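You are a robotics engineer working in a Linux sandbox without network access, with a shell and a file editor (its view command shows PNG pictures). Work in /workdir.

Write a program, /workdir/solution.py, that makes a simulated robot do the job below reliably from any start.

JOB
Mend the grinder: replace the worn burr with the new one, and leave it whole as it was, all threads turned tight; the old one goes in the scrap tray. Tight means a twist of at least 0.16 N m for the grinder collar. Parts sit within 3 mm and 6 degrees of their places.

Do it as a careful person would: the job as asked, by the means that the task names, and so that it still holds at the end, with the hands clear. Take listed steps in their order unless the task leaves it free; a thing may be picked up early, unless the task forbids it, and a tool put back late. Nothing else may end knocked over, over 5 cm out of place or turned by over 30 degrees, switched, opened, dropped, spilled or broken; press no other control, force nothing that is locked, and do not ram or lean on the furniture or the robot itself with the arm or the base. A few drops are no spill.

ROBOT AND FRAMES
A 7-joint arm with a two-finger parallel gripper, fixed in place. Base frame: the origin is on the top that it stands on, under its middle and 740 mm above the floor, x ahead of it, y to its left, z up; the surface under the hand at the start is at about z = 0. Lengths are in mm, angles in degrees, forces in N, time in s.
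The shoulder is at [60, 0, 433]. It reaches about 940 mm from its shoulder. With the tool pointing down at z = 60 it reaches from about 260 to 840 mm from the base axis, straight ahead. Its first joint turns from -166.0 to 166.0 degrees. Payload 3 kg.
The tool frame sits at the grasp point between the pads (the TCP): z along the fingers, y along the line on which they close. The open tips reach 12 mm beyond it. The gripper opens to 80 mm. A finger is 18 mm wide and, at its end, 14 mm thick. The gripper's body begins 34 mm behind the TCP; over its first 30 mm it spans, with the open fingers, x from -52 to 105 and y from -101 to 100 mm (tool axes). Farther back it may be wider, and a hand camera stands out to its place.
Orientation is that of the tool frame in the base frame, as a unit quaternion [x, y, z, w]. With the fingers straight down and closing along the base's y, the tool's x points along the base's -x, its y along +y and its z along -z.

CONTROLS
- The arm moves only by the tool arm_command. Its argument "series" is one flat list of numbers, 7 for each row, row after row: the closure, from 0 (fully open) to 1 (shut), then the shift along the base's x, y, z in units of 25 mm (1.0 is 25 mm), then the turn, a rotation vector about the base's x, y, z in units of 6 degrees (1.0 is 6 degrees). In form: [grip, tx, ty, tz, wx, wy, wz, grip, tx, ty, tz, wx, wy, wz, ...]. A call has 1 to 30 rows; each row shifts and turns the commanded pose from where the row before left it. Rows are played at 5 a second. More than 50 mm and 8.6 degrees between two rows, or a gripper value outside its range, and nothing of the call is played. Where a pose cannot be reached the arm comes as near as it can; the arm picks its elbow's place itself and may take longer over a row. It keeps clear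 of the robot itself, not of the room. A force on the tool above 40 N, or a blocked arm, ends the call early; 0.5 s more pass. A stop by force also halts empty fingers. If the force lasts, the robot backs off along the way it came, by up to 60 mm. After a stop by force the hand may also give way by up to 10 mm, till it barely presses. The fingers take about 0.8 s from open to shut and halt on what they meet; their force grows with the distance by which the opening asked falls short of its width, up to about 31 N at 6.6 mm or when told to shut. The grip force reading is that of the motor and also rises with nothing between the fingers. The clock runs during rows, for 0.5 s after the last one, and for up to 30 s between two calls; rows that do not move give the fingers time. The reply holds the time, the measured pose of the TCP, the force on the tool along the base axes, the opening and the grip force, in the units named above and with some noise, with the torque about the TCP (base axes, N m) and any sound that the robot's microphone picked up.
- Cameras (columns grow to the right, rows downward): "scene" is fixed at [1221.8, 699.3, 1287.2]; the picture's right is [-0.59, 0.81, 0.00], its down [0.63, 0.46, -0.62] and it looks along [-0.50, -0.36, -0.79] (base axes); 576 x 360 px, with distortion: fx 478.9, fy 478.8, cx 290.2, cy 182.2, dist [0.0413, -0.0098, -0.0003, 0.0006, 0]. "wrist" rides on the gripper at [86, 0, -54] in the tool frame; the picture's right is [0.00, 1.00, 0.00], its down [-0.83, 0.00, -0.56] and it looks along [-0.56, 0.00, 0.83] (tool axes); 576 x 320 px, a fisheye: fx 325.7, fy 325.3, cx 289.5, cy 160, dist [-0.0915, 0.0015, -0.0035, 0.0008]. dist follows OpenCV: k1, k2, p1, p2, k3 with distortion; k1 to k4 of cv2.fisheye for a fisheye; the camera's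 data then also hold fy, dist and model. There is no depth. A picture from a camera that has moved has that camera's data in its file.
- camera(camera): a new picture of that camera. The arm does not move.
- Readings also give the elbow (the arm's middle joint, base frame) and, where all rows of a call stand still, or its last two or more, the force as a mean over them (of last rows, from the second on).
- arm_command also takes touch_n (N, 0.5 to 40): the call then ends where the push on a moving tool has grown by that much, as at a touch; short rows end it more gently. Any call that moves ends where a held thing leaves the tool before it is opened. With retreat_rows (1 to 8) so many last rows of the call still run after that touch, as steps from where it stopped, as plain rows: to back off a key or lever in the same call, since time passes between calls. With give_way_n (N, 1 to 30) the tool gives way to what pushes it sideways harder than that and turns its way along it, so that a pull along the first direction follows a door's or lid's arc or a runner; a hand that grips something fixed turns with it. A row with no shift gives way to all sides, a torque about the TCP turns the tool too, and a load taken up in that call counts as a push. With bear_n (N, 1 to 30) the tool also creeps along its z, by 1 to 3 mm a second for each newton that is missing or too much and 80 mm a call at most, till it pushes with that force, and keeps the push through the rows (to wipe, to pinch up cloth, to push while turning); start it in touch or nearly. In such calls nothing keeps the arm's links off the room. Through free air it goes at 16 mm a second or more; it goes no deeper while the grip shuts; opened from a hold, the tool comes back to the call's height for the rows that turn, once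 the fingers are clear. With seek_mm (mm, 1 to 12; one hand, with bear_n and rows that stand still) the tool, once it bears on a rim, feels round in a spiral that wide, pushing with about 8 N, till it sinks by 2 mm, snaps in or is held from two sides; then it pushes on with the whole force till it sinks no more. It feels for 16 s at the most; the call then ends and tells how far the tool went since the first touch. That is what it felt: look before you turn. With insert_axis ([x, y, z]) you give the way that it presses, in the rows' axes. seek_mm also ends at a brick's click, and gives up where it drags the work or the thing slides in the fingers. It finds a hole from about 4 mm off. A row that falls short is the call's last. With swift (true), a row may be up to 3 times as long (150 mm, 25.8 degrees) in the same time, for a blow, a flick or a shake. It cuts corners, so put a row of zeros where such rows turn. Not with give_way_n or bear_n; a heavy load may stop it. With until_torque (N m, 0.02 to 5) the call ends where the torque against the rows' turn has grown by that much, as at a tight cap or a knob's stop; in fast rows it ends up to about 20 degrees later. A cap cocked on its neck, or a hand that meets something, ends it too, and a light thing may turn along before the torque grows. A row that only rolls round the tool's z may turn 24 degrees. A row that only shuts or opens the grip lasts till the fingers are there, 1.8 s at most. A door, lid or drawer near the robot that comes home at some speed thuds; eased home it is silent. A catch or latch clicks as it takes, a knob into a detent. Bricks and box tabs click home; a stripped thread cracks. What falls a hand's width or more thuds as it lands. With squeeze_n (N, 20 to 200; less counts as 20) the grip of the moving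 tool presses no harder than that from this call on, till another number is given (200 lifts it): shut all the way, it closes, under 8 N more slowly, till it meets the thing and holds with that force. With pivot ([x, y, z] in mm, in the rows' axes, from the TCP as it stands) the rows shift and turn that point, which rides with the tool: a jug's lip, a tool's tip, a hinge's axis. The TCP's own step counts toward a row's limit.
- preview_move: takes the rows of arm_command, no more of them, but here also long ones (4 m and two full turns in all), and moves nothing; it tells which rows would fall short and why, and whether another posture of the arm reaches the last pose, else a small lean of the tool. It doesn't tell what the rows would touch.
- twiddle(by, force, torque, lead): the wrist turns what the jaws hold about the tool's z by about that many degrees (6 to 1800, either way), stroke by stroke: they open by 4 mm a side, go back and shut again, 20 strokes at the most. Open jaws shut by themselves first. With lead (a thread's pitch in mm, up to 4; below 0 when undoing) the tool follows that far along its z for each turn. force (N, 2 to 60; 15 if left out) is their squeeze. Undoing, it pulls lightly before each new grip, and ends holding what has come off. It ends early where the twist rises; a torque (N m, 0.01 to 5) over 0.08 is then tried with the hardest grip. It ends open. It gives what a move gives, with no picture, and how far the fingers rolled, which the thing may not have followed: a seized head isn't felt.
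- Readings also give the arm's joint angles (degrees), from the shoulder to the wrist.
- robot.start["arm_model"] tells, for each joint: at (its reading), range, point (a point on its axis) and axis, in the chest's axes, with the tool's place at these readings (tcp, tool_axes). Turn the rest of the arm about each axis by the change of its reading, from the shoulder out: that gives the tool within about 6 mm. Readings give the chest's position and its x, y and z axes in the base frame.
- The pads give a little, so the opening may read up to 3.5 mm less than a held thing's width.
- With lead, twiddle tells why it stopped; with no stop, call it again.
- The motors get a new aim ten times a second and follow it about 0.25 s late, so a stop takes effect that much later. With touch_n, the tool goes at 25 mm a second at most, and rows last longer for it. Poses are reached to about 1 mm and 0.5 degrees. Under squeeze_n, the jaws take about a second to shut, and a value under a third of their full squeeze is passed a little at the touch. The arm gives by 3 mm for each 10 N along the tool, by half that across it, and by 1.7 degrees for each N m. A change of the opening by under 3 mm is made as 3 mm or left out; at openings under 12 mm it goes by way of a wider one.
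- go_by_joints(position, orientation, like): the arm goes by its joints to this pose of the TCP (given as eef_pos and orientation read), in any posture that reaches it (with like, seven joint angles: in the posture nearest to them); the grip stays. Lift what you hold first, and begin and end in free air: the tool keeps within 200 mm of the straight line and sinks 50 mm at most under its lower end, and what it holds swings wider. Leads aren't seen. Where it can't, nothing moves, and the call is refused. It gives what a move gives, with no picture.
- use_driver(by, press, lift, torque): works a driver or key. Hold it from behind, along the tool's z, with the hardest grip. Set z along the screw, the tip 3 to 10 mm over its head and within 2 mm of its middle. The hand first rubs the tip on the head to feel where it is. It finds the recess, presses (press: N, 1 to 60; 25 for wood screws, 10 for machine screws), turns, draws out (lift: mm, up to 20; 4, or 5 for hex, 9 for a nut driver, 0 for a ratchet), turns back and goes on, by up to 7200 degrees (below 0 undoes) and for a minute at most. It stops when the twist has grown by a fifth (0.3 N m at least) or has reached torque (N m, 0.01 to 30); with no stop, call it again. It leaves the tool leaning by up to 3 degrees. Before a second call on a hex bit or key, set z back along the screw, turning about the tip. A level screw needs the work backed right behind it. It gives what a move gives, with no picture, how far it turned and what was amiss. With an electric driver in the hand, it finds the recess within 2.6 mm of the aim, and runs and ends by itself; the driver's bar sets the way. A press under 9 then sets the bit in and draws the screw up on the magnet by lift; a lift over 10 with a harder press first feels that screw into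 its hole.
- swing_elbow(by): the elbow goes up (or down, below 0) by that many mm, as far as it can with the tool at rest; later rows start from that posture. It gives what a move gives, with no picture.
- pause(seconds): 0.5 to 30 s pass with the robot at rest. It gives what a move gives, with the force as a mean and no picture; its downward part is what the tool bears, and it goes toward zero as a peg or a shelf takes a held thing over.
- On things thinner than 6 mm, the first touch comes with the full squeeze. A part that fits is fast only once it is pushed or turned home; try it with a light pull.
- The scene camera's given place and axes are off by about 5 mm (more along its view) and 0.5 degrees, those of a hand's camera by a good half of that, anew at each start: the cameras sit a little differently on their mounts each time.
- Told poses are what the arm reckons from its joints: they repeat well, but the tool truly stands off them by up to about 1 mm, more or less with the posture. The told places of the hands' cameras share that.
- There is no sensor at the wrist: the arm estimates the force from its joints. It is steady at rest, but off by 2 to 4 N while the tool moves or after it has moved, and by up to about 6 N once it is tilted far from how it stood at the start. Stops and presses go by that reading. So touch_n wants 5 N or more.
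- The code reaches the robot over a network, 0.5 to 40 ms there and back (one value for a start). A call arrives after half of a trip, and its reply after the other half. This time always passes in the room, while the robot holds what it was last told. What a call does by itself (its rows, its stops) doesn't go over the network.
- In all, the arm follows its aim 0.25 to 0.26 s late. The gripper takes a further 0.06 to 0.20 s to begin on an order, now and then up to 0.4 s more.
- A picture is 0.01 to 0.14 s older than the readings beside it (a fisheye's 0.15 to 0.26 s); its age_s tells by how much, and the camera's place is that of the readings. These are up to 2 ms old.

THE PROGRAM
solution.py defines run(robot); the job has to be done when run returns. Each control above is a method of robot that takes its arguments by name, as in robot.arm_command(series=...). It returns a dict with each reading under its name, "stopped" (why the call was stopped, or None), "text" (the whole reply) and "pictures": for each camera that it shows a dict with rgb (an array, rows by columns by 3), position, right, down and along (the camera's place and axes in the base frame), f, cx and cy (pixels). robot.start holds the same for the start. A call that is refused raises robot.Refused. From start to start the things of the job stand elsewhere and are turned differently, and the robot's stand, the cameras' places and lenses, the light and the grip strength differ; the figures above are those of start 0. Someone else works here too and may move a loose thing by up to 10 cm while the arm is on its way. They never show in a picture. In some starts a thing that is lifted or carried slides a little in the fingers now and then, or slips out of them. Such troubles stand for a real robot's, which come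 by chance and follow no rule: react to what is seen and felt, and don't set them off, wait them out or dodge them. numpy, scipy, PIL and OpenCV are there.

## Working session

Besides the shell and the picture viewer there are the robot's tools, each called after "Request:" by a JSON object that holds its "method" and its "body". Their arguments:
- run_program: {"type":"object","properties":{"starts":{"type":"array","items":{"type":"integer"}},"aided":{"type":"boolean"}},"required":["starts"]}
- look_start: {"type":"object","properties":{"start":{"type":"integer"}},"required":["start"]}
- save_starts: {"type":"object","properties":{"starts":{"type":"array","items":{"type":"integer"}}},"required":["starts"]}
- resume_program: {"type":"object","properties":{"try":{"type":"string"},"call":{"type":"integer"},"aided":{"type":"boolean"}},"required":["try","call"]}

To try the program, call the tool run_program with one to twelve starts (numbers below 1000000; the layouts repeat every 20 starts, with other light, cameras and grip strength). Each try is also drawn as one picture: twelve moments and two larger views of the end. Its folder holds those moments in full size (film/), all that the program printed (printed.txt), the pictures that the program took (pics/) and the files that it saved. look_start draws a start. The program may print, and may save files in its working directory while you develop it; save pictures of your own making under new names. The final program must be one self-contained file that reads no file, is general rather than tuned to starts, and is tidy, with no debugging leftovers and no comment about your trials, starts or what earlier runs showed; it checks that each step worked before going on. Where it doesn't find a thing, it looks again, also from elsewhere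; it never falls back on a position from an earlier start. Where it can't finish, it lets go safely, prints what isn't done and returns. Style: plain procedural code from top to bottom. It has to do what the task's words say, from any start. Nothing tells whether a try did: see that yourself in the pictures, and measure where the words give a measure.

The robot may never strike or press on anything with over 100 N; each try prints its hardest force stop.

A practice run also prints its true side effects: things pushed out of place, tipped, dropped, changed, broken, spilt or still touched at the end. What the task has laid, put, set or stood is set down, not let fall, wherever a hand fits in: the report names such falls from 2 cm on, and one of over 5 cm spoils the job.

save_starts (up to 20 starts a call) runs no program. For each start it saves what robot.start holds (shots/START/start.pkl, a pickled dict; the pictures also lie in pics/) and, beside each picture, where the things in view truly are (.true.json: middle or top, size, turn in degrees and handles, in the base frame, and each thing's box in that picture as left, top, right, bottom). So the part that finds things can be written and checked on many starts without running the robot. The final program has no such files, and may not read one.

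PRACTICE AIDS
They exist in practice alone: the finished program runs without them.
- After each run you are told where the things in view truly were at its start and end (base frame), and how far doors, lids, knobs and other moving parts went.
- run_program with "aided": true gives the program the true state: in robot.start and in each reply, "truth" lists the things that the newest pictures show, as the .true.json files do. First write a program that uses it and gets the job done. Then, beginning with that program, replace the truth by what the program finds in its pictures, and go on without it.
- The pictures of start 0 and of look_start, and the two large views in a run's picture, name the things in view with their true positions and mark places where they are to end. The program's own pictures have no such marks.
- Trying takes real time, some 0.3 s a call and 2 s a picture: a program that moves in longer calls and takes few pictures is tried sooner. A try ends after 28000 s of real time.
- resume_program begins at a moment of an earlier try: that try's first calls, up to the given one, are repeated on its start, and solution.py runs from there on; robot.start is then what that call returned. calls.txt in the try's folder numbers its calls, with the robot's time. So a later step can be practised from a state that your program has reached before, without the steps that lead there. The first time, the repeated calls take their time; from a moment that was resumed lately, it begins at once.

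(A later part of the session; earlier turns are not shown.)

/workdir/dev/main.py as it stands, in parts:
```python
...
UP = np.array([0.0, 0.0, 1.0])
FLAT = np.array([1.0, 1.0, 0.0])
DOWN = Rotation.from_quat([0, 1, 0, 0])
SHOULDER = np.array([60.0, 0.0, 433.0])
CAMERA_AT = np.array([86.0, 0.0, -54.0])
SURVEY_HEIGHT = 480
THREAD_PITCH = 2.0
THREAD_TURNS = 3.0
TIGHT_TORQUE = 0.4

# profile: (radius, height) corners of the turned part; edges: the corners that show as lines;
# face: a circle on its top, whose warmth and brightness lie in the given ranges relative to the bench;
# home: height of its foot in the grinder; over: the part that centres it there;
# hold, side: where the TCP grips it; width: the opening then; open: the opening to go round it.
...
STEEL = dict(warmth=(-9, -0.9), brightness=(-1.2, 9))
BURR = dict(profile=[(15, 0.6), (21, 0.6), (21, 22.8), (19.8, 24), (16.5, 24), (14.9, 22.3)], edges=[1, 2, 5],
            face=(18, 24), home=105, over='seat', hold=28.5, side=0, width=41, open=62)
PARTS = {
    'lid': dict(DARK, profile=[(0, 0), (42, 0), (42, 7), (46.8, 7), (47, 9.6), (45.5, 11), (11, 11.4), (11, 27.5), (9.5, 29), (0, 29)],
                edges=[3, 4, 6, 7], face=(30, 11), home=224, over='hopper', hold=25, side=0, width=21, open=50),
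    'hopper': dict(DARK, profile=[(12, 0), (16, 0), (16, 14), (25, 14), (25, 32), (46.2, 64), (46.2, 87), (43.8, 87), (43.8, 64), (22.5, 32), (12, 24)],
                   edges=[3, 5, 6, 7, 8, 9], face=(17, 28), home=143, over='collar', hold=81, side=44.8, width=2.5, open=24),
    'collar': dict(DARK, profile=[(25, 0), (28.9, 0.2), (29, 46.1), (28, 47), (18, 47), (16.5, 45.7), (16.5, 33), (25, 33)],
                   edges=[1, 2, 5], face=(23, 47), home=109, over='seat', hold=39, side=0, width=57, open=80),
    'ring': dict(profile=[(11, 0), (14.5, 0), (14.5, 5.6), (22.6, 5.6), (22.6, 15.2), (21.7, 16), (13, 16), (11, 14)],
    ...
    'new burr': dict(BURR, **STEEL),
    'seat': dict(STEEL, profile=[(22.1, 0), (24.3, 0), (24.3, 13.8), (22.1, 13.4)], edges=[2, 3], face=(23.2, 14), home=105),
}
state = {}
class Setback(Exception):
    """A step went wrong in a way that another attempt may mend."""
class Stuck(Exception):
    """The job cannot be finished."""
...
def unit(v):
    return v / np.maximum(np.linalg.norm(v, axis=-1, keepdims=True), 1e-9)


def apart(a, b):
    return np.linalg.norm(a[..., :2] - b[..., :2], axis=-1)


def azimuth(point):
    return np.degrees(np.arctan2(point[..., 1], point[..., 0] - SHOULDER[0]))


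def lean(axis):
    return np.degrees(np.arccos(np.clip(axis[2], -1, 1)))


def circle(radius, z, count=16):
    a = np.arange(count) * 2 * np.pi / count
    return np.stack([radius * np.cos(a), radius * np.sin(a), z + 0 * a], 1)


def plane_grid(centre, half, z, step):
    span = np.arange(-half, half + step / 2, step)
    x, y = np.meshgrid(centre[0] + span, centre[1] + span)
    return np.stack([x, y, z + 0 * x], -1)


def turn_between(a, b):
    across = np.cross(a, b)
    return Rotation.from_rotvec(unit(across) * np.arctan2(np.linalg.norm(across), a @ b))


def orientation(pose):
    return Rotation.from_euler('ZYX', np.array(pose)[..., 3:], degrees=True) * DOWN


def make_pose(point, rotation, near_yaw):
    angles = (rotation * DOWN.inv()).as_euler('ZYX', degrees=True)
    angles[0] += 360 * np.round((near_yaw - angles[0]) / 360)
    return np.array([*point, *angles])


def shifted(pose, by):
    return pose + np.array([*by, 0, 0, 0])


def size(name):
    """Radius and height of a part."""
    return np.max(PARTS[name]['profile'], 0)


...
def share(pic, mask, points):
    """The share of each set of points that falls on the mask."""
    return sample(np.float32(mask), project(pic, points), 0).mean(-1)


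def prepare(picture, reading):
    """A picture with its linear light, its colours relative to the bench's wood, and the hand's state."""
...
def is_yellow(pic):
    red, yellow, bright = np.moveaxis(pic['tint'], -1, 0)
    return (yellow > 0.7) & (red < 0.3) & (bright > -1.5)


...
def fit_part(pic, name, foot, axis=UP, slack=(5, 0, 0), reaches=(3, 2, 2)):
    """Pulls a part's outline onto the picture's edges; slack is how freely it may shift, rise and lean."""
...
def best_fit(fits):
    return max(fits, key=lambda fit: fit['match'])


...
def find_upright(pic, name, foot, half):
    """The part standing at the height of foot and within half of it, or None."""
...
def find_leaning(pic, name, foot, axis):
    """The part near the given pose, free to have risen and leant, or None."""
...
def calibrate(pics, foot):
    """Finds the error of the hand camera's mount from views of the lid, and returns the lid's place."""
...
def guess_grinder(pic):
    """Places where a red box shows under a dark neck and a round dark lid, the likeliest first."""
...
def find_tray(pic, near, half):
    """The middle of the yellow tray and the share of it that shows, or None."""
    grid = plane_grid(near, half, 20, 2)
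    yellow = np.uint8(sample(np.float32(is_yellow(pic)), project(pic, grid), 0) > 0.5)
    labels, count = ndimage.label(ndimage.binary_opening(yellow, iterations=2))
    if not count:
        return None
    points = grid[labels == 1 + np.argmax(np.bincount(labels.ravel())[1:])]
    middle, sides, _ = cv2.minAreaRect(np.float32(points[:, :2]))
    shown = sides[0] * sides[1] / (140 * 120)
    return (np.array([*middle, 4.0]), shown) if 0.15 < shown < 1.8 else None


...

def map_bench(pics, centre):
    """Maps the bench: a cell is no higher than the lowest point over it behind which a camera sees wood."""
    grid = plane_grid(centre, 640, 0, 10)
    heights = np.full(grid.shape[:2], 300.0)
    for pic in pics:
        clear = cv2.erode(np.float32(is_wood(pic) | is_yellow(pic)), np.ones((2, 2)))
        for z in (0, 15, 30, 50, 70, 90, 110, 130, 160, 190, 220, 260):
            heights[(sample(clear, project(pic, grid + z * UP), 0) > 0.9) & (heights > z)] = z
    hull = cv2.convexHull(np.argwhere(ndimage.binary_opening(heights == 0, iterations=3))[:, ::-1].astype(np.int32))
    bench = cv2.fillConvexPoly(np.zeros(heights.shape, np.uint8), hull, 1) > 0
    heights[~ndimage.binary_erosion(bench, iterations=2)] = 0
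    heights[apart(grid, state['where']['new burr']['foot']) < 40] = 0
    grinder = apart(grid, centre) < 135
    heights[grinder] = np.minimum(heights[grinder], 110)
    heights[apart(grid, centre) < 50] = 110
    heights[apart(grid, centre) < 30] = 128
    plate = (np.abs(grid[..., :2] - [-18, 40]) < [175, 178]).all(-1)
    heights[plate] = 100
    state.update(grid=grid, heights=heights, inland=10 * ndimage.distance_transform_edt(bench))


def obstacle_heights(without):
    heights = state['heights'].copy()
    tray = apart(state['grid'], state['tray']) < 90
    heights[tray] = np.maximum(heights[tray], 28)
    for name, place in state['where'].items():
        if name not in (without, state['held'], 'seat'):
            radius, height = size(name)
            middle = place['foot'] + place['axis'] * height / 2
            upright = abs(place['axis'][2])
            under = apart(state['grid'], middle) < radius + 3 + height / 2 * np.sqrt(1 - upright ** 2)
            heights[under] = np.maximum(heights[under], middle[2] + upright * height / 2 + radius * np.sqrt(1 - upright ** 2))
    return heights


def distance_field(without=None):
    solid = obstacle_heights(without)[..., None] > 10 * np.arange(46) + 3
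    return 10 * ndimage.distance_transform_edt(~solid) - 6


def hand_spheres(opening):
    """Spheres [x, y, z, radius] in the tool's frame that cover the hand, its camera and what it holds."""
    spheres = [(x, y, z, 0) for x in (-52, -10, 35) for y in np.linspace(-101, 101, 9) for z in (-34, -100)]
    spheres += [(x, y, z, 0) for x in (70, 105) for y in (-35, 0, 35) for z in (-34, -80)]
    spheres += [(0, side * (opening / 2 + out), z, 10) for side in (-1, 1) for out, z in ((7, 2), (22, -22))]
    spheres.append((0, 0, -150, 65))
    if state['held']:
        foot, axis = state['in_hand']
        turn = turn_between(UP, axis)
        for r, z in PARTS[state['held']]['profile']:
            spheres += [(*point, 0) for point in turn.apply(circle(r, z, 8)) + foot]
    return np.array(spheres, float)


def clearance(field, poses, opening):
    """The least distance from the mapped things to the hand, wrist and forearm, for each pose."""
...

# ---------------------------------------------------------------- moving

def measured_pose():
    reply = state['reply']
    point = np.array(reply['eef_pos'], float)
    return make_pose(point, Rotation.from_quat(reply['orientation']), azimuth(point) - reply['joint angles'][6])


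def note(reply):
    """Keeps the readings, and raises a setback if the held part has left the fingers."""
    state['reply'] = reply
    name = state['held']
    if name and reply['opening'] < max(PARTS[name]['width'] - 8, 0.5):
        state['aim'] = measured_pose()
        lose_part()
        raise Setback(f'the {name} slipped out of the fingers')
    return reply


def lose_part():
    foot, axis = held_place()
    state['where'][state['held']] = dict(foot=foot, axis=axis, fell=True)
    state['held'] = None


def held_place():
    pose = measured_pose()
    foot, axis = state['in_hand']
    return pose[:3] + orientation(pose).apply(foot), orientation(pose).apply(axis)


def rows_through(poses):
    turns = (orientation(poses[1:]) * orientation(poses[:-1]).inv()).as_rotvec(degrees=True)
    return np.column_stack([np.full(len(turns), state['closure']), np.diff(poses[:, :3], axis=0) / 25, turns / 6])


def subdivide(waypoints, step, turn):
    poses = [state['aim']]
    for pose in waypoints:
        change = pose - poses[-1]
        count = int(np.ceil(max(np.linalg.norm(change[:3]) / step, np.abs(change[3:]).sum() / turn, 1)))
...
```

```bash
cd /workdir/dev && cp main.py main_v0.py && python - <<'EOF'
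import re
s=open('main.py').read()
head=s[:s.index('# ---------------------------------------------------------------- moving')]
head=head.replace("home=109, over='seat', hold=39","home=109, over='ring', hold=39")
head=head.replace("""    'seat': dict(STEEL, profile=[(22.1, 0), (24.3, 0), (24.3, 13.8), (22.1, 13.4)], edges=[2, 3], face=(23.2, 14), home=105),""",
"""    'seat': dict(BURR, **STEEL, profile=[(22.1, 0), (24.3, 0), (24.3, 13.8), (22.1, 13.4)], edges=[2, 3], face=(23.2, 14)),""")
head=head.replace("""SURVEY_HEIGHT = 480
THREAD_PITCH = 2.0
THREAD_TURNS = 3.0
TIGHT_TORQUE = 0.4
""","""SURVEY_HEIGHT = 480
HOVER = 38
TRAY_FLOOR = 4
GRINDER_TOP = 106
THREAD_PITCH = 2.0
THREAD_LENGTH = 6.0
TIGHT_TORQUE = 0.4
""")
head=head.replace("""def size(name):""","""def backed(pose, distance):
    return shifted(pose, orientation(pose).apply([0, 0, -distance]))


def size(name):""")
head=head.replace("np.array([*middle, 4.0])","np.array([*middle, TRAY_FLOOR])")
head=head.replace("""    heights[apart(grid, centre) < 50] = 110
    heights[apart(grid, centre) < 30] = 128
""","")
head=head.replace("""    tray = apart(state['grid'], state['tray']) < 90
    heights[tray] = np.maximum(heights[tray], 28)
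""","""    for middle, radius, top in ((state['tray'], 90, 28), (grinder_centre(), 60, 110), (grinder_centre(), 26, 119)):
        under = apart(state['grid'], middle) < radius
        heights[under] = np.maximum(heights[under], top)
""")
head=head.replace("""def map_bench(pics, centre):
    \"\"\"Maps the bench: a cell is no higher than the lowest point over it behind which a camera sees wood.\"\"\"
    grid = plane_grid(centre, 640, 0, 10)""","""def grinder_centre():
    return state['where']['seat']['foot'] * FLAT


def in_grinder(place):
    return apart(place['foot'], grinder_centre()) < 40 and place['foot'][2] > 95


def map_bench(pics):
    \"\"\"Maps the bench: a cell is no higher than the lowest point over it behind which a camera sees wood.\"\"\"
    centre = grinder_centre()
    grid = plane_grid(centre, 640, 0, 10)""")
tail='''# ---------------------------------------------------------------- moving

def measured_pose():
    reply = state['reply']
    point = np.array(reply['eef_pos'], float)
    return make_pose(point, Rotation.from_quat(reply['orientation']), azimuth(point) - reply['joint angles'][6])


def held_place():
    pose = measured_pose()
    foot, axis = state['in_hand']
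    return pose[:3] + orientation(pose).apply(foot), orientation(pose).apply(axis)


def record_grip(foot, axis):
    pose = measured_pose()
    state['in_hand'] = orientation(pose).inv().apply([foot - pose[:3], axis])


def lose_part():
    name, foot = state['held'], held_place()[0]
    landing = dict(foot=foot, axis=UP, fell=True)
    landing['foot'] = grinder_centre() + resting_height(name) * UP if in_grinder(landing) else foot * FLAT
    state['where'][name].update(landing)
    state['held'] = None
    raise Setback(f'the {name} slipped out of the fingers')


def note(reply):
    """Keeps the readings, and raises a setback if the held part has left the fingers."""
    state['reply'] = reply
    if state['held'] and reply['opening'] < max(PARTS[state['held']]['width'] - 8, 0.5):
        lose_part()
    return reply


def rows_through(waypoints, step, turn):
    poses = [measured_pose()]
    for pose in waypoints:
        change = pose - poses[-1]
        count = int(np.ceil(max(np.linalg.norm(change[:3]) / step, np.abs(change[3:]).sum() / turn, 1)))
        poses += list(np.linspace(poses[-1], pose, count + 1)[1:])
    poses = np.array(poses)
    turns = (orientation(poses[1:]) * orientation(poses[:-1]).inv()).as_rotvec(degrees=True)
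    return np.column_stack([np.full(len(turns), state['closure']), np.diff(poses[:, :3], axis=0) / 25, turns / 6])


def move(robot, *waypoints, step=30, turn=8, rest=0, **limits):
    """Moves the tool straight through the waypoints; tells whether it got there without a stop."""
    rows = rows_through(waypoints + waypoints[-1:] * rest, step, turn)
    for first in range(0, len(rows), 30):
        reply = note(robot.arm_command(series=rows[first:first + 30].ravel().tolist(), **limits))
        if reply['stopped']:
            return False
    return True


def rise(robot, by, **limits):
    return move(robot, shifted(measured_pose(), by * UP), **limits)


def set_opening(robot, opening):
    state['closure'] = 1 - opening / 80
    return note(robot.arm_command(series=[state['closure'], 0, 0, 0, 0, 0, 0]))['opening']


def route(goal, room):
    """Waypoints round the robot's base to the goal, raised wherever something is in the way."""
    ends = np.array([measured_pose(), goal])
    count = int(max(apart(*ends) / 25, abs(ends[0, 3] - ends[1, 3]) / 8)) + 2
    poses = np.linspace(*ends, count)
    bearing, radius = np.radians(np.linspace(*azimuth(ends), count)), np.linspace(*apart(ends, SHOULDER), count)
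    poses[:, :2] = SHOULDER[:2] + np.stack([radius * np.cos(bearing), radius * np.sin(bearing)], 1)
    if 'grid' in state:
        field, opening = distance_field(), max(state['reply']['opening'], 80 * (1 - state['closure']))
        near_ends = clearance(field, ends, opening) + 0.5 * apart(poses[:, None], ends) - 3
        margin = np.minimum(room, near_ends.min(1))
        for _ in range(40):
            poses[(clearance(field, poses, opening) < margin) & (poses[:, 2] < 420), 2] += 10
        poses[:, 2] = np.minimum(np.maximum.accumulate(poses[:, 2]), np.maximum.accumulate(poses[::-1, 2])[::-1])
    return [*poses, goal]


def travel(robot, goal):
    if not move(robot, *route(goal, 25), rest=2):
        rise(robot, 60)
        if not move(robot, *route(goal, 120), rest=2, touch_n=12):
            raise Setback('the hand did not get through')


def reachable(robot, pose):
    """Whether the arm gets to the pose, from above and with a little to spare."""
    if 320 < apart(pose, SHOULDER) < 700 and np.abs(pose[4:]).max() < 5:
        return True
    outward = 10 * unit((pose[:3] - SHOULDER) * FLAT)
    rows = rows_through([backed(pose, 75), pose, shifted(pose, outward), shifted(pose, -outward)], 1000, 90)
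    return 'fall short' not in robot.preview_move(series=rows.ravel().tolist())['text']


def choose_pose(robot, name, poses, costs):
    """The number of the reachable pose with most room and least cost for taking or leaving a part."""
    room = clearance(distance_field(name), poses, PARTS[name]['open'])
    lowest = (poses[:, None, 2] + orientation(poses).as_matrix()[:, 2] @ HAND_BODY.T).min(1)
    scores = np.minimum(room, 20) + 0.2 * np.minimum(room, 50) - costs
    for i in np.argsort(-scores)[:200]:
        if lowest[i] > 5 and reachable(robot, poses[i]):
            return i
    raise Setback(f'the place of the {name} is out of reach')


def take_picture(robot, camera='wrist'):
    return prepare(robot.camera(camera=camera)['pictures'][camera], state['reply'])


def look_from(robot, pose):
    state['closure'] = 1 if state['held'] else 0
    travel(robot, pose)
    return take_picture(robot)


def overview_pose(point, height, turn):
    """A pose with the fingers down that has the point in view, as far as the arm comfortably gets there."""
    yaw = azimuth(point) + turn
    outward = (point - SHOULDER) * FLAT + orientation([0, 0, 0, yaw, 0, 0]).apply([40, 0, 0])
    place = SHOULDER * FLAT + unit(outward) * np.clip(np.linalg.norm(outward), 320, 680) + height * UP
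    return np.array([*place, yaw, 0, 0])


# ---------------------------------------------------------------- getting to know the bench

def find_grinder(robot):
    """Looks for the lid from above, where the scene camera suggests it and round the hand's own place."""
    here = measured_pose()[:3] * FLAT
    for turn in (-75, 5, 90, 170):
        for guess in guess_grinder(take_picture(robot, 'scene')) + [here]:
            pic = look_from(robot, overview_pose(guess, SURVEY_HEIGHT, turn))
            lid = find_upright(pic, 'lid', guess * FLAT + PARTS['lid']['home'] * UP, 300)
            if lid:
                return lid['foot']
    raise Stuck('the grinder was not found')


def survey(robot):
    """Finds the grinder, the tray and the new burr, maps the bench and calibrates the hand's camera."""
    state['mount'] = np.zeros(6)
    rise(robot, SURVEY_HEIGHT - measured_pose()[2])
    lid = find_grinder(robot)
    wide = [look_from(robot, overview_pose(lid, SURVEY_HEIGHT, turn)) for turn in (-75, 5, 90, 170)]
    lid = calibrate(wide, lid)
    near = [look_from(robot, np.array([*lid[:2], height, azimuth(lid) + turn, 0, 0]))
            for height, turn in ((320, 135), (320, -45), (320, 45), (272, 45))]
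    lid = calibrate(wide + near, lid)
    if fit_part(near[-1], 'lid', lid)['match'] < 0.5:
        raise Setback('the views of the grinder do not agree')
    state['yaw'] = azimuth(lid) + 45
    state['where'] = {name: dict(foot=lid * FLAT + part['home'] * UP, axis=UP, yaw=state['yaw'], fell=False)
                      for name, part in PARTS.items()}
    pics = wide + [take_picture(robot, 'scene')]
    burrs, trays = [], []
    for aside in (None, *circle(150, 0, 4)):
        if aside is not None:
            rise(robot, SURVEY_HEIGHT - measured_pose()[2])
            wide = [look_from(robot, overview_pose(lid + aside, SURVEY_HEIGHT, turn)) for turn in (-45, 135)]
        burrs += filter(None, [find_upright(pic, 'new burr', lid * FLAT, 460) for pic in wide])
        trays += filter(None, [find_tray(pic, lid, 600) for pic in wide])
        if burrs and trays:
            state['where']['new burr'].update(best_fit(burrs))
            state['tray'] = min(trays, key=lambda tray: abs(tray[1] - 1.1))[0]
            return map_bench(pics)
    raise Stuck('the scrap tray was not found' if burrs else 'the new burr was not found')


# ---------------------------------------------------------------- finding a part again

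def resting_height(name):
    """The height at which a part comes to rest when it is put into the grinder."""
    return PARTS[name]['home'] + (THREAD_LENGTH if name == 'collar' else 0)


def plausible(name, fit):
    """Whether a fit is neither sunk into the grinder nor at the place of another part on the bench."""
    if apart(fit['foot'], grinder_centre()) < 25:
        return fit['foot'][2] > PARTS[name]['home'] - 4
    return all(apart(fit['foot'], place['foot']) > 25 for other, place in state['where'].items()
               if other != name and not in_grinder(place))


def recognise(pic, name, half):
    """The part in a picture, within half of where it is expected, or None."""
    place = state['where'][name]
    searches = [(place['foot'], 20), (place['foot'], half)]
    if place['fell']:
        searches += [(place['foot'] * FLAT + z * UP, half) for z in (0, GRINDER_TOP)]
    for foot, span in searches:
        upright = find_upright(pic, name, foot, span)
        start = upright or place
        free = find_leaning(pic, name, start['foot'], start['axis']) if upright or in_grinder(place) else None
        if free and (not upright or differ(free, upright)):
            upright = free
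        if upright and plausible(name, upright):
            return upright
    return None


def differ(free, fixed):
    """Whether a free fit shows that the part has risen or leant from the pose of a fixed fit."""
    moved = abs(free['foot'][2] - fixed['foot'][2]) > 2 or free['axis'] @ fixed['axis'] < np.cos(np.radians(3))
    return moved and free['match'] > fixed['match'] + 0.03


def search(robot, name):
    """Looks for a part from higher up and from several sides."""
    foot = state['where'][name]['foot']
    for point, height in ((foot, foot[2] + 260), (grinder_centre(), SURVEY_HEIGHT)):
        for turn in (90, 5, -75, 170):
            found = recognise(look_from(robot, overview_pose(point, min(height, SURVEY_HEIGHT), turn)), name, height)
            if found:
                return found
    raise Stuck(f'the {name} was not found')


def grasp_pose(robot, name):
    part, place = PARTS[name], state['where'][name]
    choices = [(state['yaw'], 0)]
    if not in_grinder(place):
        yaws = [place['yaw'], *azimuth(place['foot']) + np.arange(-75, 166, 15)]
        choices = [(yaw, pitch) for yaw in yaws for pitch in (0, 12, -12, 24, -24) if -80 < yaw - azimuth(place['foot']) < 170]
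    poses = []
    for yaw, pitch in choices:
        turn = turn_between(UP, place['axis']) * orientation([0, 0, 0, yaw, pitch, 0])
        point = place['foot'] + place['axis'] * (part['hold'] + 0.11 * abs(pitch)) + turn.apply([0, part['side'], 0])
        poses.append(make_pose(point, turn, yaw))
    costs = [0.03 * abs(yaw - place['yaw']) + 0.6 * abs(pitch) for yaw, pitch in choices]
    return poses[choose_pose(robot, name, np.array(poses), costs)]


def locate(robot, name):
    """Finds a part from close above and returns its place."""
    place = state['where'][name]
    for _ in range(4):
        expected = place['foot']
        close = recognise(look_from(robot, backed(grasp_pose(robot, name), 72)), name, 130)
        place.update(close or search(robot, name))
        if close and np.linalg.norm(place['foot'] - expected) < 12:
            return place
    raise Setback(f'the {name} was not seen clearly')


def locate_in_grinder(robot, name):
    """Finds a part that sits in the grinder; the rest of the grinder has moved along with it."""
    others = [place for other, place in state['where'].items() if other != name and in_grinder(place)]
    before = state['where'][name]['foot']
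    shift = (locate(robot, name)['foot'] - before) * FLAT
    for place in others:
        place['foot'] = place['foot'] + shift


def is_seated(name, height):
    place, support = state['where'][name], state['where'][PARTS[name]['over']]
    return abs(place['foot'][2] - height) < 2.5 and lean(place['axis']) < 4 and apart(place['foot'], support['foot']) < 3


# ---------------------------------------------------------------- taking and leaving a part

def close_on(robot, name, pose):
    """Goes down round the part and grips it."""
    part = PARTS[name]
    state['closure'] = 1 - part['open'] / 80
    travel(robot, backed(pose, 32))
    if not move(robot, backed(pose, 32), pose, step=4, touch_n=7) and np.linalg.norm(measured_pose()[:3] - pose[:3]) > 3:
        raise Setback(f'the fingers met something beside the {name}')
    if not max(part['width'] - 4, 0.5) < set_opening(robot, 0) < part['width'] + 4:
        set_opening(robot, part['open'])
        raise Setback(f'the fingers did not close on the {name}')


def unscrew(robot, pose):
    """Turns the gripped collar back stroke by stroke, pulling lightly, until it lifts off its thread."""
    stroke = 160
    for count in range(10):
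        height = min(pose[2] + count * stroke / 360 * THREAD_PITCH, PARTS['collar']['home'] + THREAD_LENGTH + PARTS['collar']['hold'])
        start = np.array([*pose[:2], height, pose[3] - stroke / 2, 0, 0])
        set_opening(robot, 80)
        move(robot, start, rest=1)
        move(robot, start, rest=1)
        set_opening(robot, 0)
        gripped = measured_pose()
        if not move(robot, gripped + [0, 0, stroke / 360 * THREAD_PITCH + 1, stroke, 0, 0]):
            break
        if height > pose[2] + THREAD_LENGTH - 2 or pose[2] > PARTS['collar']['home'] + PARTS['collar']['hold'] + 1.5:
            if rise(robot, 10, step=1.5, touch_n=8):
                return
    set_opening(robot, 80)
    raise Setback('the collar did not come off its thread')


def pick_up(robot, name):
    place = state['where'][name]
    if in_grinder(place) and not place['fell']:
        locate_in_grinder(robot, name)
    else:
        locate(robot, name)
    pose = grasp_pose(robot, name)
    close_on(robot, name, pose)
    record_grip(place['foot'], place['axis'])
    if name == 'collar' and in_grinder(place) and place['foot'][2] < resting_height(name) - 0.5:
        unscrew(robot, pose)
    state['held'] = name
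    for force in (12, 25):
        if move(robot, shifted(measured_pose(), 22 * place['axis']), step=4, touch_n=force):
            rise(robot, HOVER - 22, step=8)
            return
    state['held'] = None
    set_opening(robot, PARTS[name]['open'])
    raise Setback(f'the {name} did not come free')


def check_grip(robot):
    """Measures in a picture how the part sits in the fingers."""
    name, pic = state['held'], take_picture(robot)
    fixed = fit_part(pic, name, *held_place(), (2, 0, 0), (8, 5, 3, 2))
    free = find_leaning(pic, name, *held_place())
    fit = free if free and differ(free, fixed) else fixed
    if fit['match'] > 0.5:
        record_grip(fit['foot'], fit['axis'])


def standing_poses(feet, yaws):
    """The poses of the tool that stand the held part upright on the feet."""
    foot, axis = state['in_hand']
    righted = make_pose(np.zeros(3), turn_between(DOWN.apply(axis), UP) * DOWN, 0)
    poses = righted + np.array(yaws)[..., None] * np.eye(6)[3]
    poses[..., :3] = feet - orientation(poses).apply(foot)
    return poses


def set_down(robot, foot, yaw, shifts):
    """Lowers the held part onto foot, trying the small shifts until it gets all the way down, and lets go."""
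    name = state['held']
    for shift in shifts:
        travel(robot, standing_poses(foot + HOVER * UP, yaw))
        check_grip(robot)
        pose = standing_poses(foot + shift, yaw)
        above = shifted(pose, 18 * UP)
        if move(robot, shifted(pose, HOVER * UP), above, step=4, rest=2, touch_n=7):
            if move(robot, above, shifted(pose, -8 * UP), step=2, touch_n=6):
                break
            if measured_pose()[2] < pose[2] + 2.2:
                state['where'][name].update(foot=foot, axis=UP, yaw=yaw, fell=False)
                state['held'] = None
                set_opening(robot, PARTS[name]['open'])
                rise(robot, 30, step=8)
                return
        rise(robot, pose[2] + HOVER - measured_pose()[2], step=6)
    raise Setback(f'the {name} did not go down into its place')


def choose_spot(robot, feet, costs):
    """Of the given feet, the best for setting down the held part, and the hand's yaw there."""
    turns = np.arange(-60, 151, 30)
    yaws = (azimuth(feet)[:, None] + turns).ravel()
    feet = np.repeat(feet, len(turns), 0)
    costs = np.repeat(costs, len(turns)) + 0.03 * np.abs(yaws - state['yaw'])
    best = choose_pose(robot, state['held'], standing_poses(feet, yaws), costs)
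    return feet[best], yaws[best]


def park(robot):
    """Sets the held part down on a bare spot, out of the way of the other things."""
    name, grid = state['held'], state['grid']
    radius, height = size(name)
    bare = 10 * ndimage.distance_transform_edt(obstacle_heights(name) == 0)
    distance, reach = apart(grid, grinder_centre()), apart(grid, SHOULDER)
    fit = (bare > radius + 15) & (state['inland'] > radius + 45) & (distance > radius + 135) & (distance < 380) & (reach > 320) & (reach < 720)
    fit[::2] = fit[:, ::2] = False
    if not fit.any():
        raise Stuck(f'there is no room to put the {name} down')
    feet = grid[fit]
    costs = 0.03 * distance[fit] + 0.2 * np.maximum(radius + 80 - state['inland'][fit], 0)
    for other in (state['tray'], *(place['foot'] for other, place in state['where'].items() if other != name)):
        costs += 0.2 * np.maximum((200 if height > 60 else 130) - apart(feet, other), 0)
    foot, yaw = choose_spot(robot, feet, costs)
    try:
        set_down(robot, foot, yaw, np.zeros((2, 3)))
    except Setback:
        if state['held']:
            state['heights'][apart(grid, foot) < 70] = 30
        raise


# ---------------------------------------------------------------- the steps of the job

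def put_aside(robot, name):
    if not state['held']:
        pick_up(robot, name)
    park(robot)
    place = locate(robot, name)
    if abs(place['foot'][2]) > 4 or lean(place['axis']) > 6:
        raise Setback(f'the {name} does not stand on the bench')


def locate_tray(robot):
    for height, turn in ((190, 45), (190, 135), (300, -45), (300, 90), (SURVEY_HEIGHT, 5), (SURVEY_HEIGHT, 170)):
        found = find_tray(look_from(robot, overview_pose(state['tray'], height, turn)), state['tray'], 300)
        if found:
            state['tray'] = found[0]
            if found[1] > 0.8:
                return
    raise Setback('the scrap tray was not seen')


def scrap(robot, name):
    if not state['held']:
        pick_up(robot, name)
    locate_tray(robot)
    shifts = np.vstack([np.zeros(3), circle(12, 0, 6)])
    set_down(robot, *choose_spot(robot, state['tray'] + shifts, apart(shifts, shifts[0])), np.zeros((2, 3)))
    foot = locate(robot, name)['foot']
    pic = take_picture(robot)
    if share(pic, is_yellow(pic), foot + circle(30, 0, 40)) < 0.4:
        raise Setback(f'the {name} is not in the tray')


def build_in(robot, name):
    place, over = state['where'][name], PARTS[name]['over']
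    if state['held']:
        park(robot)
    elif in_grinder(place):
        locate(robot, name)
        if is_seated(name, resting_height(name)):
            return
        if in_grinder(place):
            put_aside(robot, name)
    locate_in_grinder(robot, over)
    pick_up(robot, name)
    foot = state['where'][over]['foot'] * FLAT + resting_height(name) * UP
    set_down(robot, foot, state['yaw'], np.vstack([np.zeros((2, 3)), circle(1.3, 0, 5)]))
    locate(robot, name)
    if not is_seated(name, resting_height(name)):
        raise Setback(f'the {name} does not sit right')


def feels_tight(robot):
    """Turns the collar on in small steps and tells whether it then bears the tightening torque at rest."""
    set_opening(robot, 0)
    slack = note(robot.pause(seconds=0.5))['ft_torque'][2]
    for _ in range(25):
        move(robot, measured_pose() - [0, 0, 0, 1, 0, 0], rest=2)
        if state['reply']['ft_torque'][2] - slack > TIGHT_TORQUE:
            return True
    return False


def tighten(robot, name):
    place = state['where'][name]
    locate_in_grinder(robot, name)
    pose = grasp_pose(robot, name)
    close_on(robot, name, shifted(pose, -2 * UP))
    for _ in range(4):
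        if 'twist' in note(robot.twiddle(by=1400, force=30, lead=THREAD_PITCH, torque=TIGHT_TORQUE))['text']:
            break
    set_opening(robot, 80)
    place['foot'] = place['foot'] * FLAT + PARTS[name]['home'] * UP
    move(robot, grasp_pose(robot, name), rest=2)
    tight = feels_tight(robot)
    set_opening(robot, 80)
    rise(robot, 30, step=8)
    locate_in_grinder(robot, name)
    if not tight or not is_seated(name, PARTS[name]['home']):
        raise Setback(f'the {name} is not tight')


def persist(robot, step, *names):
    for _ in range(6):
        try:
            return step(robot, *names)
        except Setback as setback:
            reason = str(setback)
            print(f'{reason}; trying again')
            try:
                rise(robot, 30, step=8)
            except Setback:
                pass
    raise Stuck(reason)


def let_go(robot):
    """Sets down what the hand still holds, on a bare spot if it can, else on whatever lies under it."""
    try:
        park(robot)
    except (Setback, Stuck):
        state['held'] = None
        rise(robot, 10 - measured_pose()[2], step=4, touch_n=6)
        set_opening(robot, min(state['reply']['opening'] + 20, 80))
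        rise(robot, 30, step=8)


def run(robot):
    state.clear()
    state.update(reply=robot.start, held=None, closure=0)
    steps = [('put the lid aside', put_aside, 'lid'),
             ('put the hopper aside', put_aside, 'hopper'),
             ('unscrew the collar', put_aside, 'collar'),
             ('put the ring aside', put_aside, 'ring'),
             ('scrap the worn burr', scrap, 'worn burr'),
             ('put in the new burr', build_in, 'new burr'),
             ('put back the ring', build_in, 'ring'),
             ('put back the collar', build_in, 'collar'),
             ('tighten the collar', tighten, 'collar'),
             ('put back the hopper', build_in, 'hopper'),
             ('put back the lid', build_in, 'lid')]
    try:
        persist(robot, survey)
        while steps:
            persist(robot, *steps[0][1:])
            steps.pop(0)
        print('The grinder is mended.')
    except (Stuck, robot.Refused) as reason:
        print(f'Giving up: {reason}. Not done:', ', '.join(step[0] for step in steps))
        if state['held']:
            let_go(robot)
    state['held'] = None
    move(robot, backed(measured_pose(), 100))
'''
head=head.replace("""    spheres = [(x, y, z, 0) for x in (-52, -10, 35) for y in np.linspace(-101, 101, 9) for z in (-34, -100)]
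    spheres += [(x, y, z, 0) for x in (70, 105) for y in (-35, 0, 35) for z in (-34, -80)]
""","""    spheres = [(*point, 0) for point in HAND_BODY]
""")
head=head.replace("""SURVEY_HEIGHT = 480
""","""HAND_BODY = np.array([(x, y, z) for x in (-52, -10, 35) for y in range(-100, 101, 25) for z in (-34, -100)]
                     + [(x, y, z) for x in (70, 105) for y in (-35, 0, 35) for z in (-34, -80)])
SURVEY_HEIGHT = 480
""")
open('main.py','w').write(head+tail)
EOF
cat > shim.py <<'EOF'


# ======== development logging ========
import pickle, time, traceback, functools
np.set_printoptions(precision=1, suppress=True, linewidth=200)
LOG = dict(pics=[], truth={}, calls=0)
NAMES = {'lid': 'hopper lid', 'hopper': 'bean hopper', 'collar': 'grinder collar', 'ring': 'pressure ring', 'worn burr': 'worn burr', 'new burr': 'new burr'}
USUAL = ('time','eef_pos','orientation','contact_force','ft_torque','opening','finger_force','joint angles','elbow','chest position','chest axes',"joints allow a turn about the tool's z of",'mean force','hardest press of base, trunk or arm so far','stops so far')
def T(): return '[%d %.0fs]' % (LOG['calls'], state['reply']['time'])
def true_of(name):
    t = LOG['truth'].get(NAMES.get(name))
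    return '' if not t else 'TRUE %s z%s tilt %s' % (t['centre'][:2], t['foot_top_z'], t['tilt'])
class Spy:
    def __init__(self, robot): self.robot = robot; self.start = robot.start; self.Refused = robot.Refused
    def __getattr__(self, key):
        def call(**kw):
            r = getattr(self.robot, key)(**kw)
            LOG['calls'] += 1
            if key == 'camera': LOG['truth'] = {t['name']: t for t in r.get('truth', []) if 'centre' in t}
            elif key != 'preview_move':
                extra = [l[:150] for l in r['text'].split('\n') if l.split(':')[0] not in USUAL and l.strip()]
                if r['stopped'] and 'touch_n' in kw and 'touch' in r['stopped']: extra = [l for l in extra if 'touch' not in l]
                if extra: print('   ', T(), key, r['eef_pos'], 'op', r['opening'], 'F', r['contact_force'], extra)
            return r
        return call
def wrap(name, after):
    inner = globals()[name]
    def outer(*a, **k):
        r = inner(*a, **k); after(r, *a, **k); return r
    globals()[name] = outer
def fmt(f): return 'None' if not f else '%s lean %s m %.2f' % (f['foot'], np.degrees(f['axis'][:2]), f.get('match', -1))
def _pic(pic, robot, camera='wrist'):
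    LOG['pics'].append(({k: v for k, v in pic.items() if k not in ('light', 'tint')}, {k: v for k, v in state['reply'].items() if k not in ('pictures', 'truth', 'text')},
                        dict(call=LOG['calls'], truth=LOG['truth'], held=state['held'], in_hand=state.get('in_hand'), where={k: dict(v) for k, v in state.get('where', {}).items()})))
wrap('take_picture', _pic)
wrap('recognise', lambda r, pic, name, half: print(T(), 'pic', len(LOG['pics']) - 1, 'see', name, fmt(r), true_of(name)))
wrap('survey', lambda r, robot: print(T(), 'survey mount', state['mount'], 'G', grinder_centre(), 'tray', state['tray'], 'burr', fmt(state['where']['new burr']), state['reply']['joint angles']))
wrap('close_on', lambda r, robot, name, pose: print(T(), 'grip', name, pose, 'err', measured_pose() - pose, 'op', state['reply']['opening'], 'j', np.round(state['reply']['joint angles'])))
_check = check_grip
def check_grip(robot):
    before = state['in_hand'].copy(); _check(robot)
    print(T(), 'pic', len(LOG['pics']) - 1, 'held', state['held'], state['in_hand'][0], np.degrees(state['in_hand'][1][:2]), 'change', state['in_hand'][0] - before[0], 'at', held_place()[0], true_of(state['held']))
_move = move
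def move(robot, *w, **k):
    r = _move(robot, *w, **k)
    if k.get('touch_n') == 6: print(T(), '   down', r, measured_pose()[:3] - w[-1][:3] - 8 * UP, 'F', state['reply']['contact_force'], 'yaw %.0f' % w[-1][3])
    elif not r: print(T(), '   stop', k, measured_pose() - w[-1])
    return r
wrap('feels_tight', lambda r, robot: print(T(), 'tight', r, state['reply']['ft_torque'], measured_pose()[3] - state['yaw']))
wrap('find_tray', lambda r, pic, near, half: half == 300 and print(T(), 'tray', r))
_run = run
def run(robot):
    t = time.time()
    try:
        _run(Spy(robot))
    except Exception:
        print(traceback.format_exc())
    print('real %.0f s, cpu %.0f' % (time.time() - t, time.process_time()), T())
    pickle.dump((LOG['pics'], {k: v for k, v in state.items() if k != 'reply'}), open('log.pkl', 'wb'))
EOF
cat main.py shim.py > ../solution.py && cd .. && python -c "import solution" && wc -l dev/main.py
```

```text
993 dev/main.py
```

Request:
{"method": "run_program", "body": {"starts": [8], "aided": true}}

```text
start 8: the program ran to its end; ended at 508 s after 239 calls; force stops 0; side effects: none; picture: runs/020_start8/film.png
truly, at the start (base frame, mm): new burr middle [347.0, 76.0, 12.0], turned -59.0 degrees; bean hopper middle [480.0, 90.0, 187.0], turned 0.0 degrees; hopper lid middle [480.0, 90.0, 239.0], turned 0.0 degrees; grinder collar middle [480.0, 90.0, 133.0], turned 0.0 degrees; scrap tray top [710.0, 30.0, 4.0], turned 0.0 degrees; grinder body middle [480.0, 62.0, 64.0], turned 0.0 degrees
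truly, at the end (base frame, mm): bean hopper middle [479.0, 89.0, 187.0], turned 3.0 degrees; hopper lid middle [481.0, 90.0, 239.0], turned 0.0 degrees; grinder collar middle [480.0, 90.0, 133.0], turned -40.0 degrees; worn burr middle [712.0, 32.0, 16.0], turned 6.0 degrees; scrap tray top [710.0, 30.0, 4.0], turned 0.0 degrees; grinder body middle [480.0, 62.0, 64.0], turned 0.0 degrees
115.0, 162.0] tilt 0
[191 349s] pic 40 see collar [480.2  89.9 115. ] lean [0. 0.] m 0.87 TRUE [480.0, 90.0] z[115.0, 162.0] tilt 0
[194 355s] grip collar [480.2  89.9 152.   57.1   0.    0. ] err [ 0.2 -0.2  0.   0.3  0.3 -0.1] op 57.5 j [ -2.  17.  12. 149. -15.  15. -34.]
    [195 355s] twiddle [480.1, 89.6, 146.7] op 72.9 F [-0.2, -0.8, 0.2] ['fingers rolled: 1043.0', 'strokes: 8', 'stopped: the twist at the wrist rose to the torque asked for']
[200 438s] tight True [0.33, 0.03, 0.4] -0.1331008811051575
[204 443s] pic 41 see collar [479.9  89.8 109. ] lean [0. 0.] m 0.81 TRUE [480.0, 90.0] z[109.0, 156.0] tilt 0
[206 444s] pic 42 see collar [480.1  89.9 109. ] lean [0. 0.] m 0.83 TRUE [480.0, 90.0] z[109.0, 156.0] tilt 0
[208 448s] pic 43 see hopper [750.7 199.5   0. ] lean [0. 0.] m 0.74 TRUE [749.0, 199.0] z[0.0, 88.0] tilt 0
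[211 454s] grip hopper [718.4 230.5  81.   46.2   0.    0. ] err [ 0.6  0.3  0.3 -0.2  0.   0. ] op 2.0 j [ 14.  57.   7.  86.  -9.  38. -22.]
[215 463s] pic 44 held hopper [ -1.1 -45.1  81.3] [0. 0.] change [-1.6 -0.5  0. ] at [481.7  90.9 182.1] TRUE [480.0, 91.0] z[182.0, 271.0] tilt 0
    [217 467s] arm_command [442.2, 113.4, 223.7] op 2.0 F [0.3, -2.1, 1.3] ["stopped in row 13: the force on the tool changed by as much as was asked; the commanded pose now lies on the row's line, as far along as the tool got"]
[217 470s]    down False [ 0.5 -0.  -0.6] F [0.3, -2.1, 1.3] yaw 57
[221 475s] pic 45 see hopper [480.  90. 143.] lean [0. 0.] m 0.78 TRUE [479.0, 89.0] z[143.0, 231.0] tilt 0
[223 476s] pic 46 see hopper [480.1  90.2 143. ] lean [0. 0.] m 0.77 TRUE [479.0, 89.0] z[143.0, 231.0] tilt 0
[225 482s] pic 47 see lid [630.9 340.1   0. ] lean [0. 0.] m 0.81 TRUE [630.0, 340.0] z[0.0, 29.0] tilt 0
[228 488s] grip lid [630.9 340.1  25.   60.8   0.    0. ] err [ 0.3 -0.3  0.3  0.4 -0.1  0.1] op 20.9 j [ 23.  60.   8.  91. -14.  31. -22.]
[232 496s] pic 48 held lid [-0.5  0.2 25.3] [-0.1  0.1] change [-0.4 -0.2 -0. ] at [480.7  90.2 261.4] TRUE [480.0, 90.0] z[261.0, 291.0] tilt 0
    [234 499s] arm_command [480.7, 89.8, 249.2] op 20.9 F [1.0, -2.5, 0.3] ["stopped in row 13: the force on the tool changed by as much as was asked; the commanded pose now lies on the row's line, as far along as the tool got"]
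[234 502s]    down False [ 0.7  0.2 -0.1] F [1.0, -2.5, 0.3] yaw 57
[238 507s] pic 49 see lid [480.6  90.2 224. ] lean [0. 0.] m 0.82 TRUE [481.0, 90.0] z[224.0, 253.0] tilt 0
The grinder is mended.
real 449 s, cpu 17 [239 508s]
```

```bash
cd /workdir && grep -v "force on the tool changed" runs/020_start8/printed.txt | cut -c1-210
```

```text
[21 33s] survey mount [ 1.7 -2.4 -0.3  0.1 -0.2  0.1] G [480.2  90.1   0. ] tray [710.2  31.1   4. ] burr [346.7  76.2   0. ] lean [0. 0.] m 0.88 [16.4, -3.9, -4.3, 150.2, -0.8, 33.8, -44.2]
[23 37s] pic 11 see lid [480.   90.1 224. ] lean [0. 0.] m 0.85 TRUE [480.0, 90.0] z[224.0, 253.0] tilt 0
[26 43s] grip lid [480.   90.1 249.   57.1   0.    0. ] err [ 0.1  0.9  0.  -0.1 -0.3  0.1] op 20.9 j [ 16.  -0.  -4. 151.   0.  29. -45.]
[30 51s] pic 12 held lid [ 1.1  0.2 25. ] [-0.3  0.1] change [0.2 0.6 0. ] at [629.5 340.   37.2] TRUE [629.0, 340.0] z[37.0, 66.0] tilt 0
[32 56s]    down False [0.4 0.3 0.2] F [-0.3, -0.6, 0.5] yaw 61
[36 61s] pic 13 see lid [630.9 340.3   0. ] lean [0. 0.] m 0.82 TRUE [630.0, 340.0] z[0.0, 29.0] tilt 0
[38 66s] pic 14 see hopper [481.   90.7 143. ] lean [0. 0.] m 0.76 TRUE [480.0, 90.0] z[143.0, 231.0] tilt 0
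[41 72s] grip hopper [443.3 115.  224.   57.1   0.    0. ] err [ 0.7 -0.3 -0.4  0.1  0.1 -0.2] op 1.5 j [ 18.   0.  -2. 156.  -0.  24. -40.]
[45 79s] pic 15 held hopper [ -0.6 -44.5  80.8] [ 0.1 -0.2] change [-0.6 -0.8 -0. ] at [750.9 200.5  38.2] TRUE [750.0, 200.0] z[37.0, 126.0] tilt 0
[47 84s]    down False [0.9 0.2 0.3] F [0.2, -1.9, 1.3] yaw 46
[51 89s] pic 16 see hopper [750.9 199.8   0. ] lean [0. 0.] m 0.72 TRUE [749.0, 199.0] z[0.0, 88.0] tilt 0
[53 93s] pic 17 see collar [480.3  89.9 109. ] lean [0. 0.] m 0.84 TRUE [480.0, 90.0] z[109.0, 156.0] tilt 0
[56 99s] grip collar [480.3  89.9 148.   57.1   0.    0. ] err [ 0.2  0.3  0.4  0.3  0.2 -0.1] op 56.8 j [ 13.  17.  -1. 149.   0.  14. -45.]
[87 178s]    stop {'step': 1.5, 'touch_n': 8} [  0.    0.  -10.   -0.1   0.    0. ]
[97 202s] pic 18 held collar [ 0.   0.7 39.4] [ 0.2 -0.1] change [-0.3  0.6 -0. ] at [611.  200.7  38.7] TRUE [610.0, 200.0] z[38.0, 86.0] tilt 0
[99 207s]    down False [0.6 0.4 0.2] F [-0.4, -2.0, 0.1] yaw -10
[103 212s] pic 19 see collar [610.  199.9   0. ] lean [0. 0.] m 0.82 TRUE [609.0, 200.0] z[0.0, 47.0] tilt 0
[105 215s] pic 20 see ring [480.2  89.7 124. ] lean [0. 0.] m 0.90 TRUE [480.0, 90.0] z[124.0, 140.0] tilt 0
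[108 221s] grip ring [480.2  89.7 139.   57.1   0.    0. ] err [-0.   0.3 -0.3  0.3 -0.1  0.1] op 44.8 j [  7.  19.   4. 149.  -5.  12. -41.]
[112 227s] pic 21 held ring [-0.1  0.2 14.7] [-0.1  0.1] change [-0.3  0.4 -0. ] at [349.9 199.6  38.4] TRUE [350.0, 199.0] z[39.0, 55.0] tilt 0
[114 232s]    down False [-0.5  0.6 -0.3] F [1.7, -3.9, 2.6] yaw 95
[118 237s] pic 22 see ring [349.9 200.3   0. ] lean [0. 0.] m 0.92 TRUE [349.0, 201.0] z[0.0, 16.0] tilt 0
[120 240s] pic 23 see worn burr [480.5  90.2 105. ] lean [0. 0.] m 0.75 TRUE [480.0, 90.0] z[105.0, 129.0] tilt 0
[123 247s] grip worn burr [480.5  90.2 133.5  57.1   0.    0. ] err [ 0.6  0.1  0.3  0.1 -0.   0.3] op 41.4 j [  5.  20.   6. 148.  -9.  12. -38.]
[127 252s] tray (array([712.2,  33.1,   4. ]), 1.1276190476190475)
[129 255s] pic 25 held worn burr [-0.2 -0.2 28.8] [-0.   0.3] change [-0.6 -0.5 -0. ] at [712.7  33.3  41.5] TRUE [712.0, 33.0] z[41.0, 66.0] tilt 0
[131 260s]    down False [ 1. -0. -0.] F [1.5, -2.0, 1.4] yaw 63
[135 265s] pic 26 see worn burr [713.   32.7   4. ] lean [0. 0.] m 0.85 TRUE [712.0, 32.0] z[4.0, 28.0] tilt 0
[138 268s] pic 28 see seat [480.  89. 105.] lean [0. 0.] m 0.92 
[141 272s] pic 29 see new burr [347.1  76.1   0. ] lean [0. 0.] m 0.72 TRUE [347.0, 76.0] z[0.0, 24.0] tilt 0
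[145 278s] grip new burr [347.1  76.1  28.5  -0.2   0.    0. ] err [-0.1  0.2  0.3 -0.2 -0.1 -0.1] op 41.4 j [ 15.  40.   1. 161.   2. -20.  14.]
[149 284s] pic 30 held new burr [-0.5 -0.1 28.8] [-0.1 -0.1] change [-0.5  0.1  0. ] at [479.9  89.3 142.7] TRUE [479.0, 89.0] z[142.0, 167.0] tilt 0
[151 289s]    down False [0.5 0.2 1.6] F [0.5, -1.6, -0.1] yaw 57
[155 293s] pic 31 see new burr [480.1  89.2 105. ] lean [0. 0.] m 0.76 TRUE [480.0, 89.0] z[105.0, 129.0] tilt 0
[157 295s] pic 32 see new burr [480.3  89.2 105. ] lean [0. 0.] m 0.76 TRUE [480.0, 89.0] z[105.0, 129.0] tilt 0
[159 298s] pic 33 see ring [350.  200.3   0. ] lean [0. 0.] m 0.93 TRUE [349.0, 201.0] z[0.0, 16.0] tilt 0
[162 305s] grip ring [350.  200.3  15.   94.6   0.    0. ] err [ 0.5  0.7  0.3 -0.1  0.2  0. ] op 44.7 j [ 39.  42. -10. 150. -31. -13. -33.]
[166 311s] pic 34 held ring [ 0.3  0.2 15.3] [0.2 0. ] change [-0.2 -0.3 -0. ] at [480.4  89.4 161.4] TRUE [480.0, 89.0] z[161.0, 177.0] tilt 0
[168 316s]    down False [ 0.7 -0.3  0.2] F [0.3, -2.8, 2.2] yaw 57
[172 321s] pic 35 see ring [481.1  89.1 124. ] lean [0. 0.] m 0.88 TRUE [481.0, 89.0] z[124.0, 140.0] tilt 0
[174 323s] pic 36 see ring [481.2  88.9 124. ] lean [0. 0.] m 0.90 TRUE [481.0, 89.0] z[124.0, 140.0] tilt 0
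[176 326s] pic 37 see collar [610.2 199.7   0. ] lean [0. 0.] m 0.87 TRUE [609.0, 200.0] z[0.0, 47.0] tilt 0
[179 332s] grip collar [610.2 199.7  39.  -10.    0.    0. ] err [ 0.6 -0.1 -0.5  0.3  0.1  0.3] op 57.5 j [ 18.  49.   2. 112.  -2.  20.  31.]
[183 338s] pic 38 held collar [ 0.   0.  38.5] [0.1 0.3] change [-0.5  0.3  0. ] at [481.   89.9 152.9] TRUE [481.0, 89.0] z[153.0, 201.0] tilt 0
[185 343s]    down False [-1.   1.1  0.3] F [0.3, -1.4, 0.8] yaw 57
[189 347s] pic 39 see collar [480.4  89.9 115. ] lean [0. 0.] m 0.88 TRUE [480.0, 90.0] z[115.0, 162.0] tilt 0
[191 349s] pic 40 see collar [480.2  89.9 115. ] lean [0. 0.] m 0.87 TRUE [480.0, 90.0] z[115.0, 162.0] tilt 0
[194 355s] grip collar [480.2  89.9 152.   57.1   0.    0. ] err [ 0.2 -0.2  0.   0.3  0.3 -0.1] op 57.5 j [ -2.  17.  12. 149. -15.  15. -34.]
    [195 355s] twiddle [480.1, 89.6, 146.7] op 72.9 F [-0.2, -0.8, 0.2] ['fingers rolled: 1043.0', 'strokes: 8', 'stopped: the twist at the wrist rose to the torque asked for']
[200 438s] tight True [0.33, 0.03, 0.4] -0.1331008811051575
[204 443s] pic 41 see collar [479.9  89.8 109. ] lean [0. 0.] m 0.81 TRUE [480.0, 90.0] z[109.0, 156.0] tilt 0
[206 444s] pic 42 see collar [480.1  89.9 109. ] lean [0. 0.] m 0.83 TRUE [480.0, 90.0] z[109.0, 156.0] tilt 0
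[208 448s] pic 43 see hopper [750.7 199.5   0. ] lean [0. 0.] m 0.74 TRUE [749.0, 199.0] z[0.0, 88.0] tilt 0
[211 454s] grip hopper [718.4 230.5  81.   46.2   0.    0. ] err [ 0.6  0.3  0.3 -0.2  0.   0. ] op 2.0 j [ 14.  57.   7.  86.  -9.  38. -22.]
[215 463s] pic 44 held hopper [ -1.1 -45.1  81.3] [0. 0.] change [-1.6 -0.5  0. ] at [481.7  90.9 182.1] TRUE [480.0, 91.0] z[182.0, 271.0] tilt 0
[217 470s]    down False [ 0.5 -0.  -0.6] F [0.3, -2.1, 1.3] yaw 57
[221 475s] pic 45 see hopper [480.  90. 143.] lean [0. 0.] m 0.78 TRUE [479.0, 89.0] z[143.0, 231.0] tilt 0
[223 476s] pic 46 see hopper [480.1  90.2 143. ] lean [0. 0.] m 0.77 TRUE [479.0, 89.0] z[143.0, 231.0] tilt 0
[225 482s] pic 47 see lid [630.9 340.1   0. ] lean [0. 0.] m 0.81 TRUE [630.0, 340.0] z[0.0, 29.0] tilt 0
[228 488s] grip lid [630.9 340.1  25.   60.8   0.    0. ] err [ 0.3 -0.3  0.3  0.4 -0.1  0.1] op 20.9 j [ 23.  60.   8.  91. -14.  31. -22.]
[232 496s] pic 48 held lid [-0.5  0.2 25.3] [-0.1  0.1] change [-0.4 -0.2 -0. ] at [480.7  90.2 261.4] TRUE [480.0, 90.0] z[261.0, 291.0] tilt 0
[234 502s]    down False [ 0.7  0.2 -0.1] F [1.0, -2.5, 0.3] yaw 57
[238 507s] pic 49 see lid [480.6  90.2 224. ] lean [0. 0.] m 0.82 TRUE [481.0, 90.0] z[224.0, 253.0] tilt 0
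The grinder is mended.
real 449 s, cpu 17 [239 508s]
```

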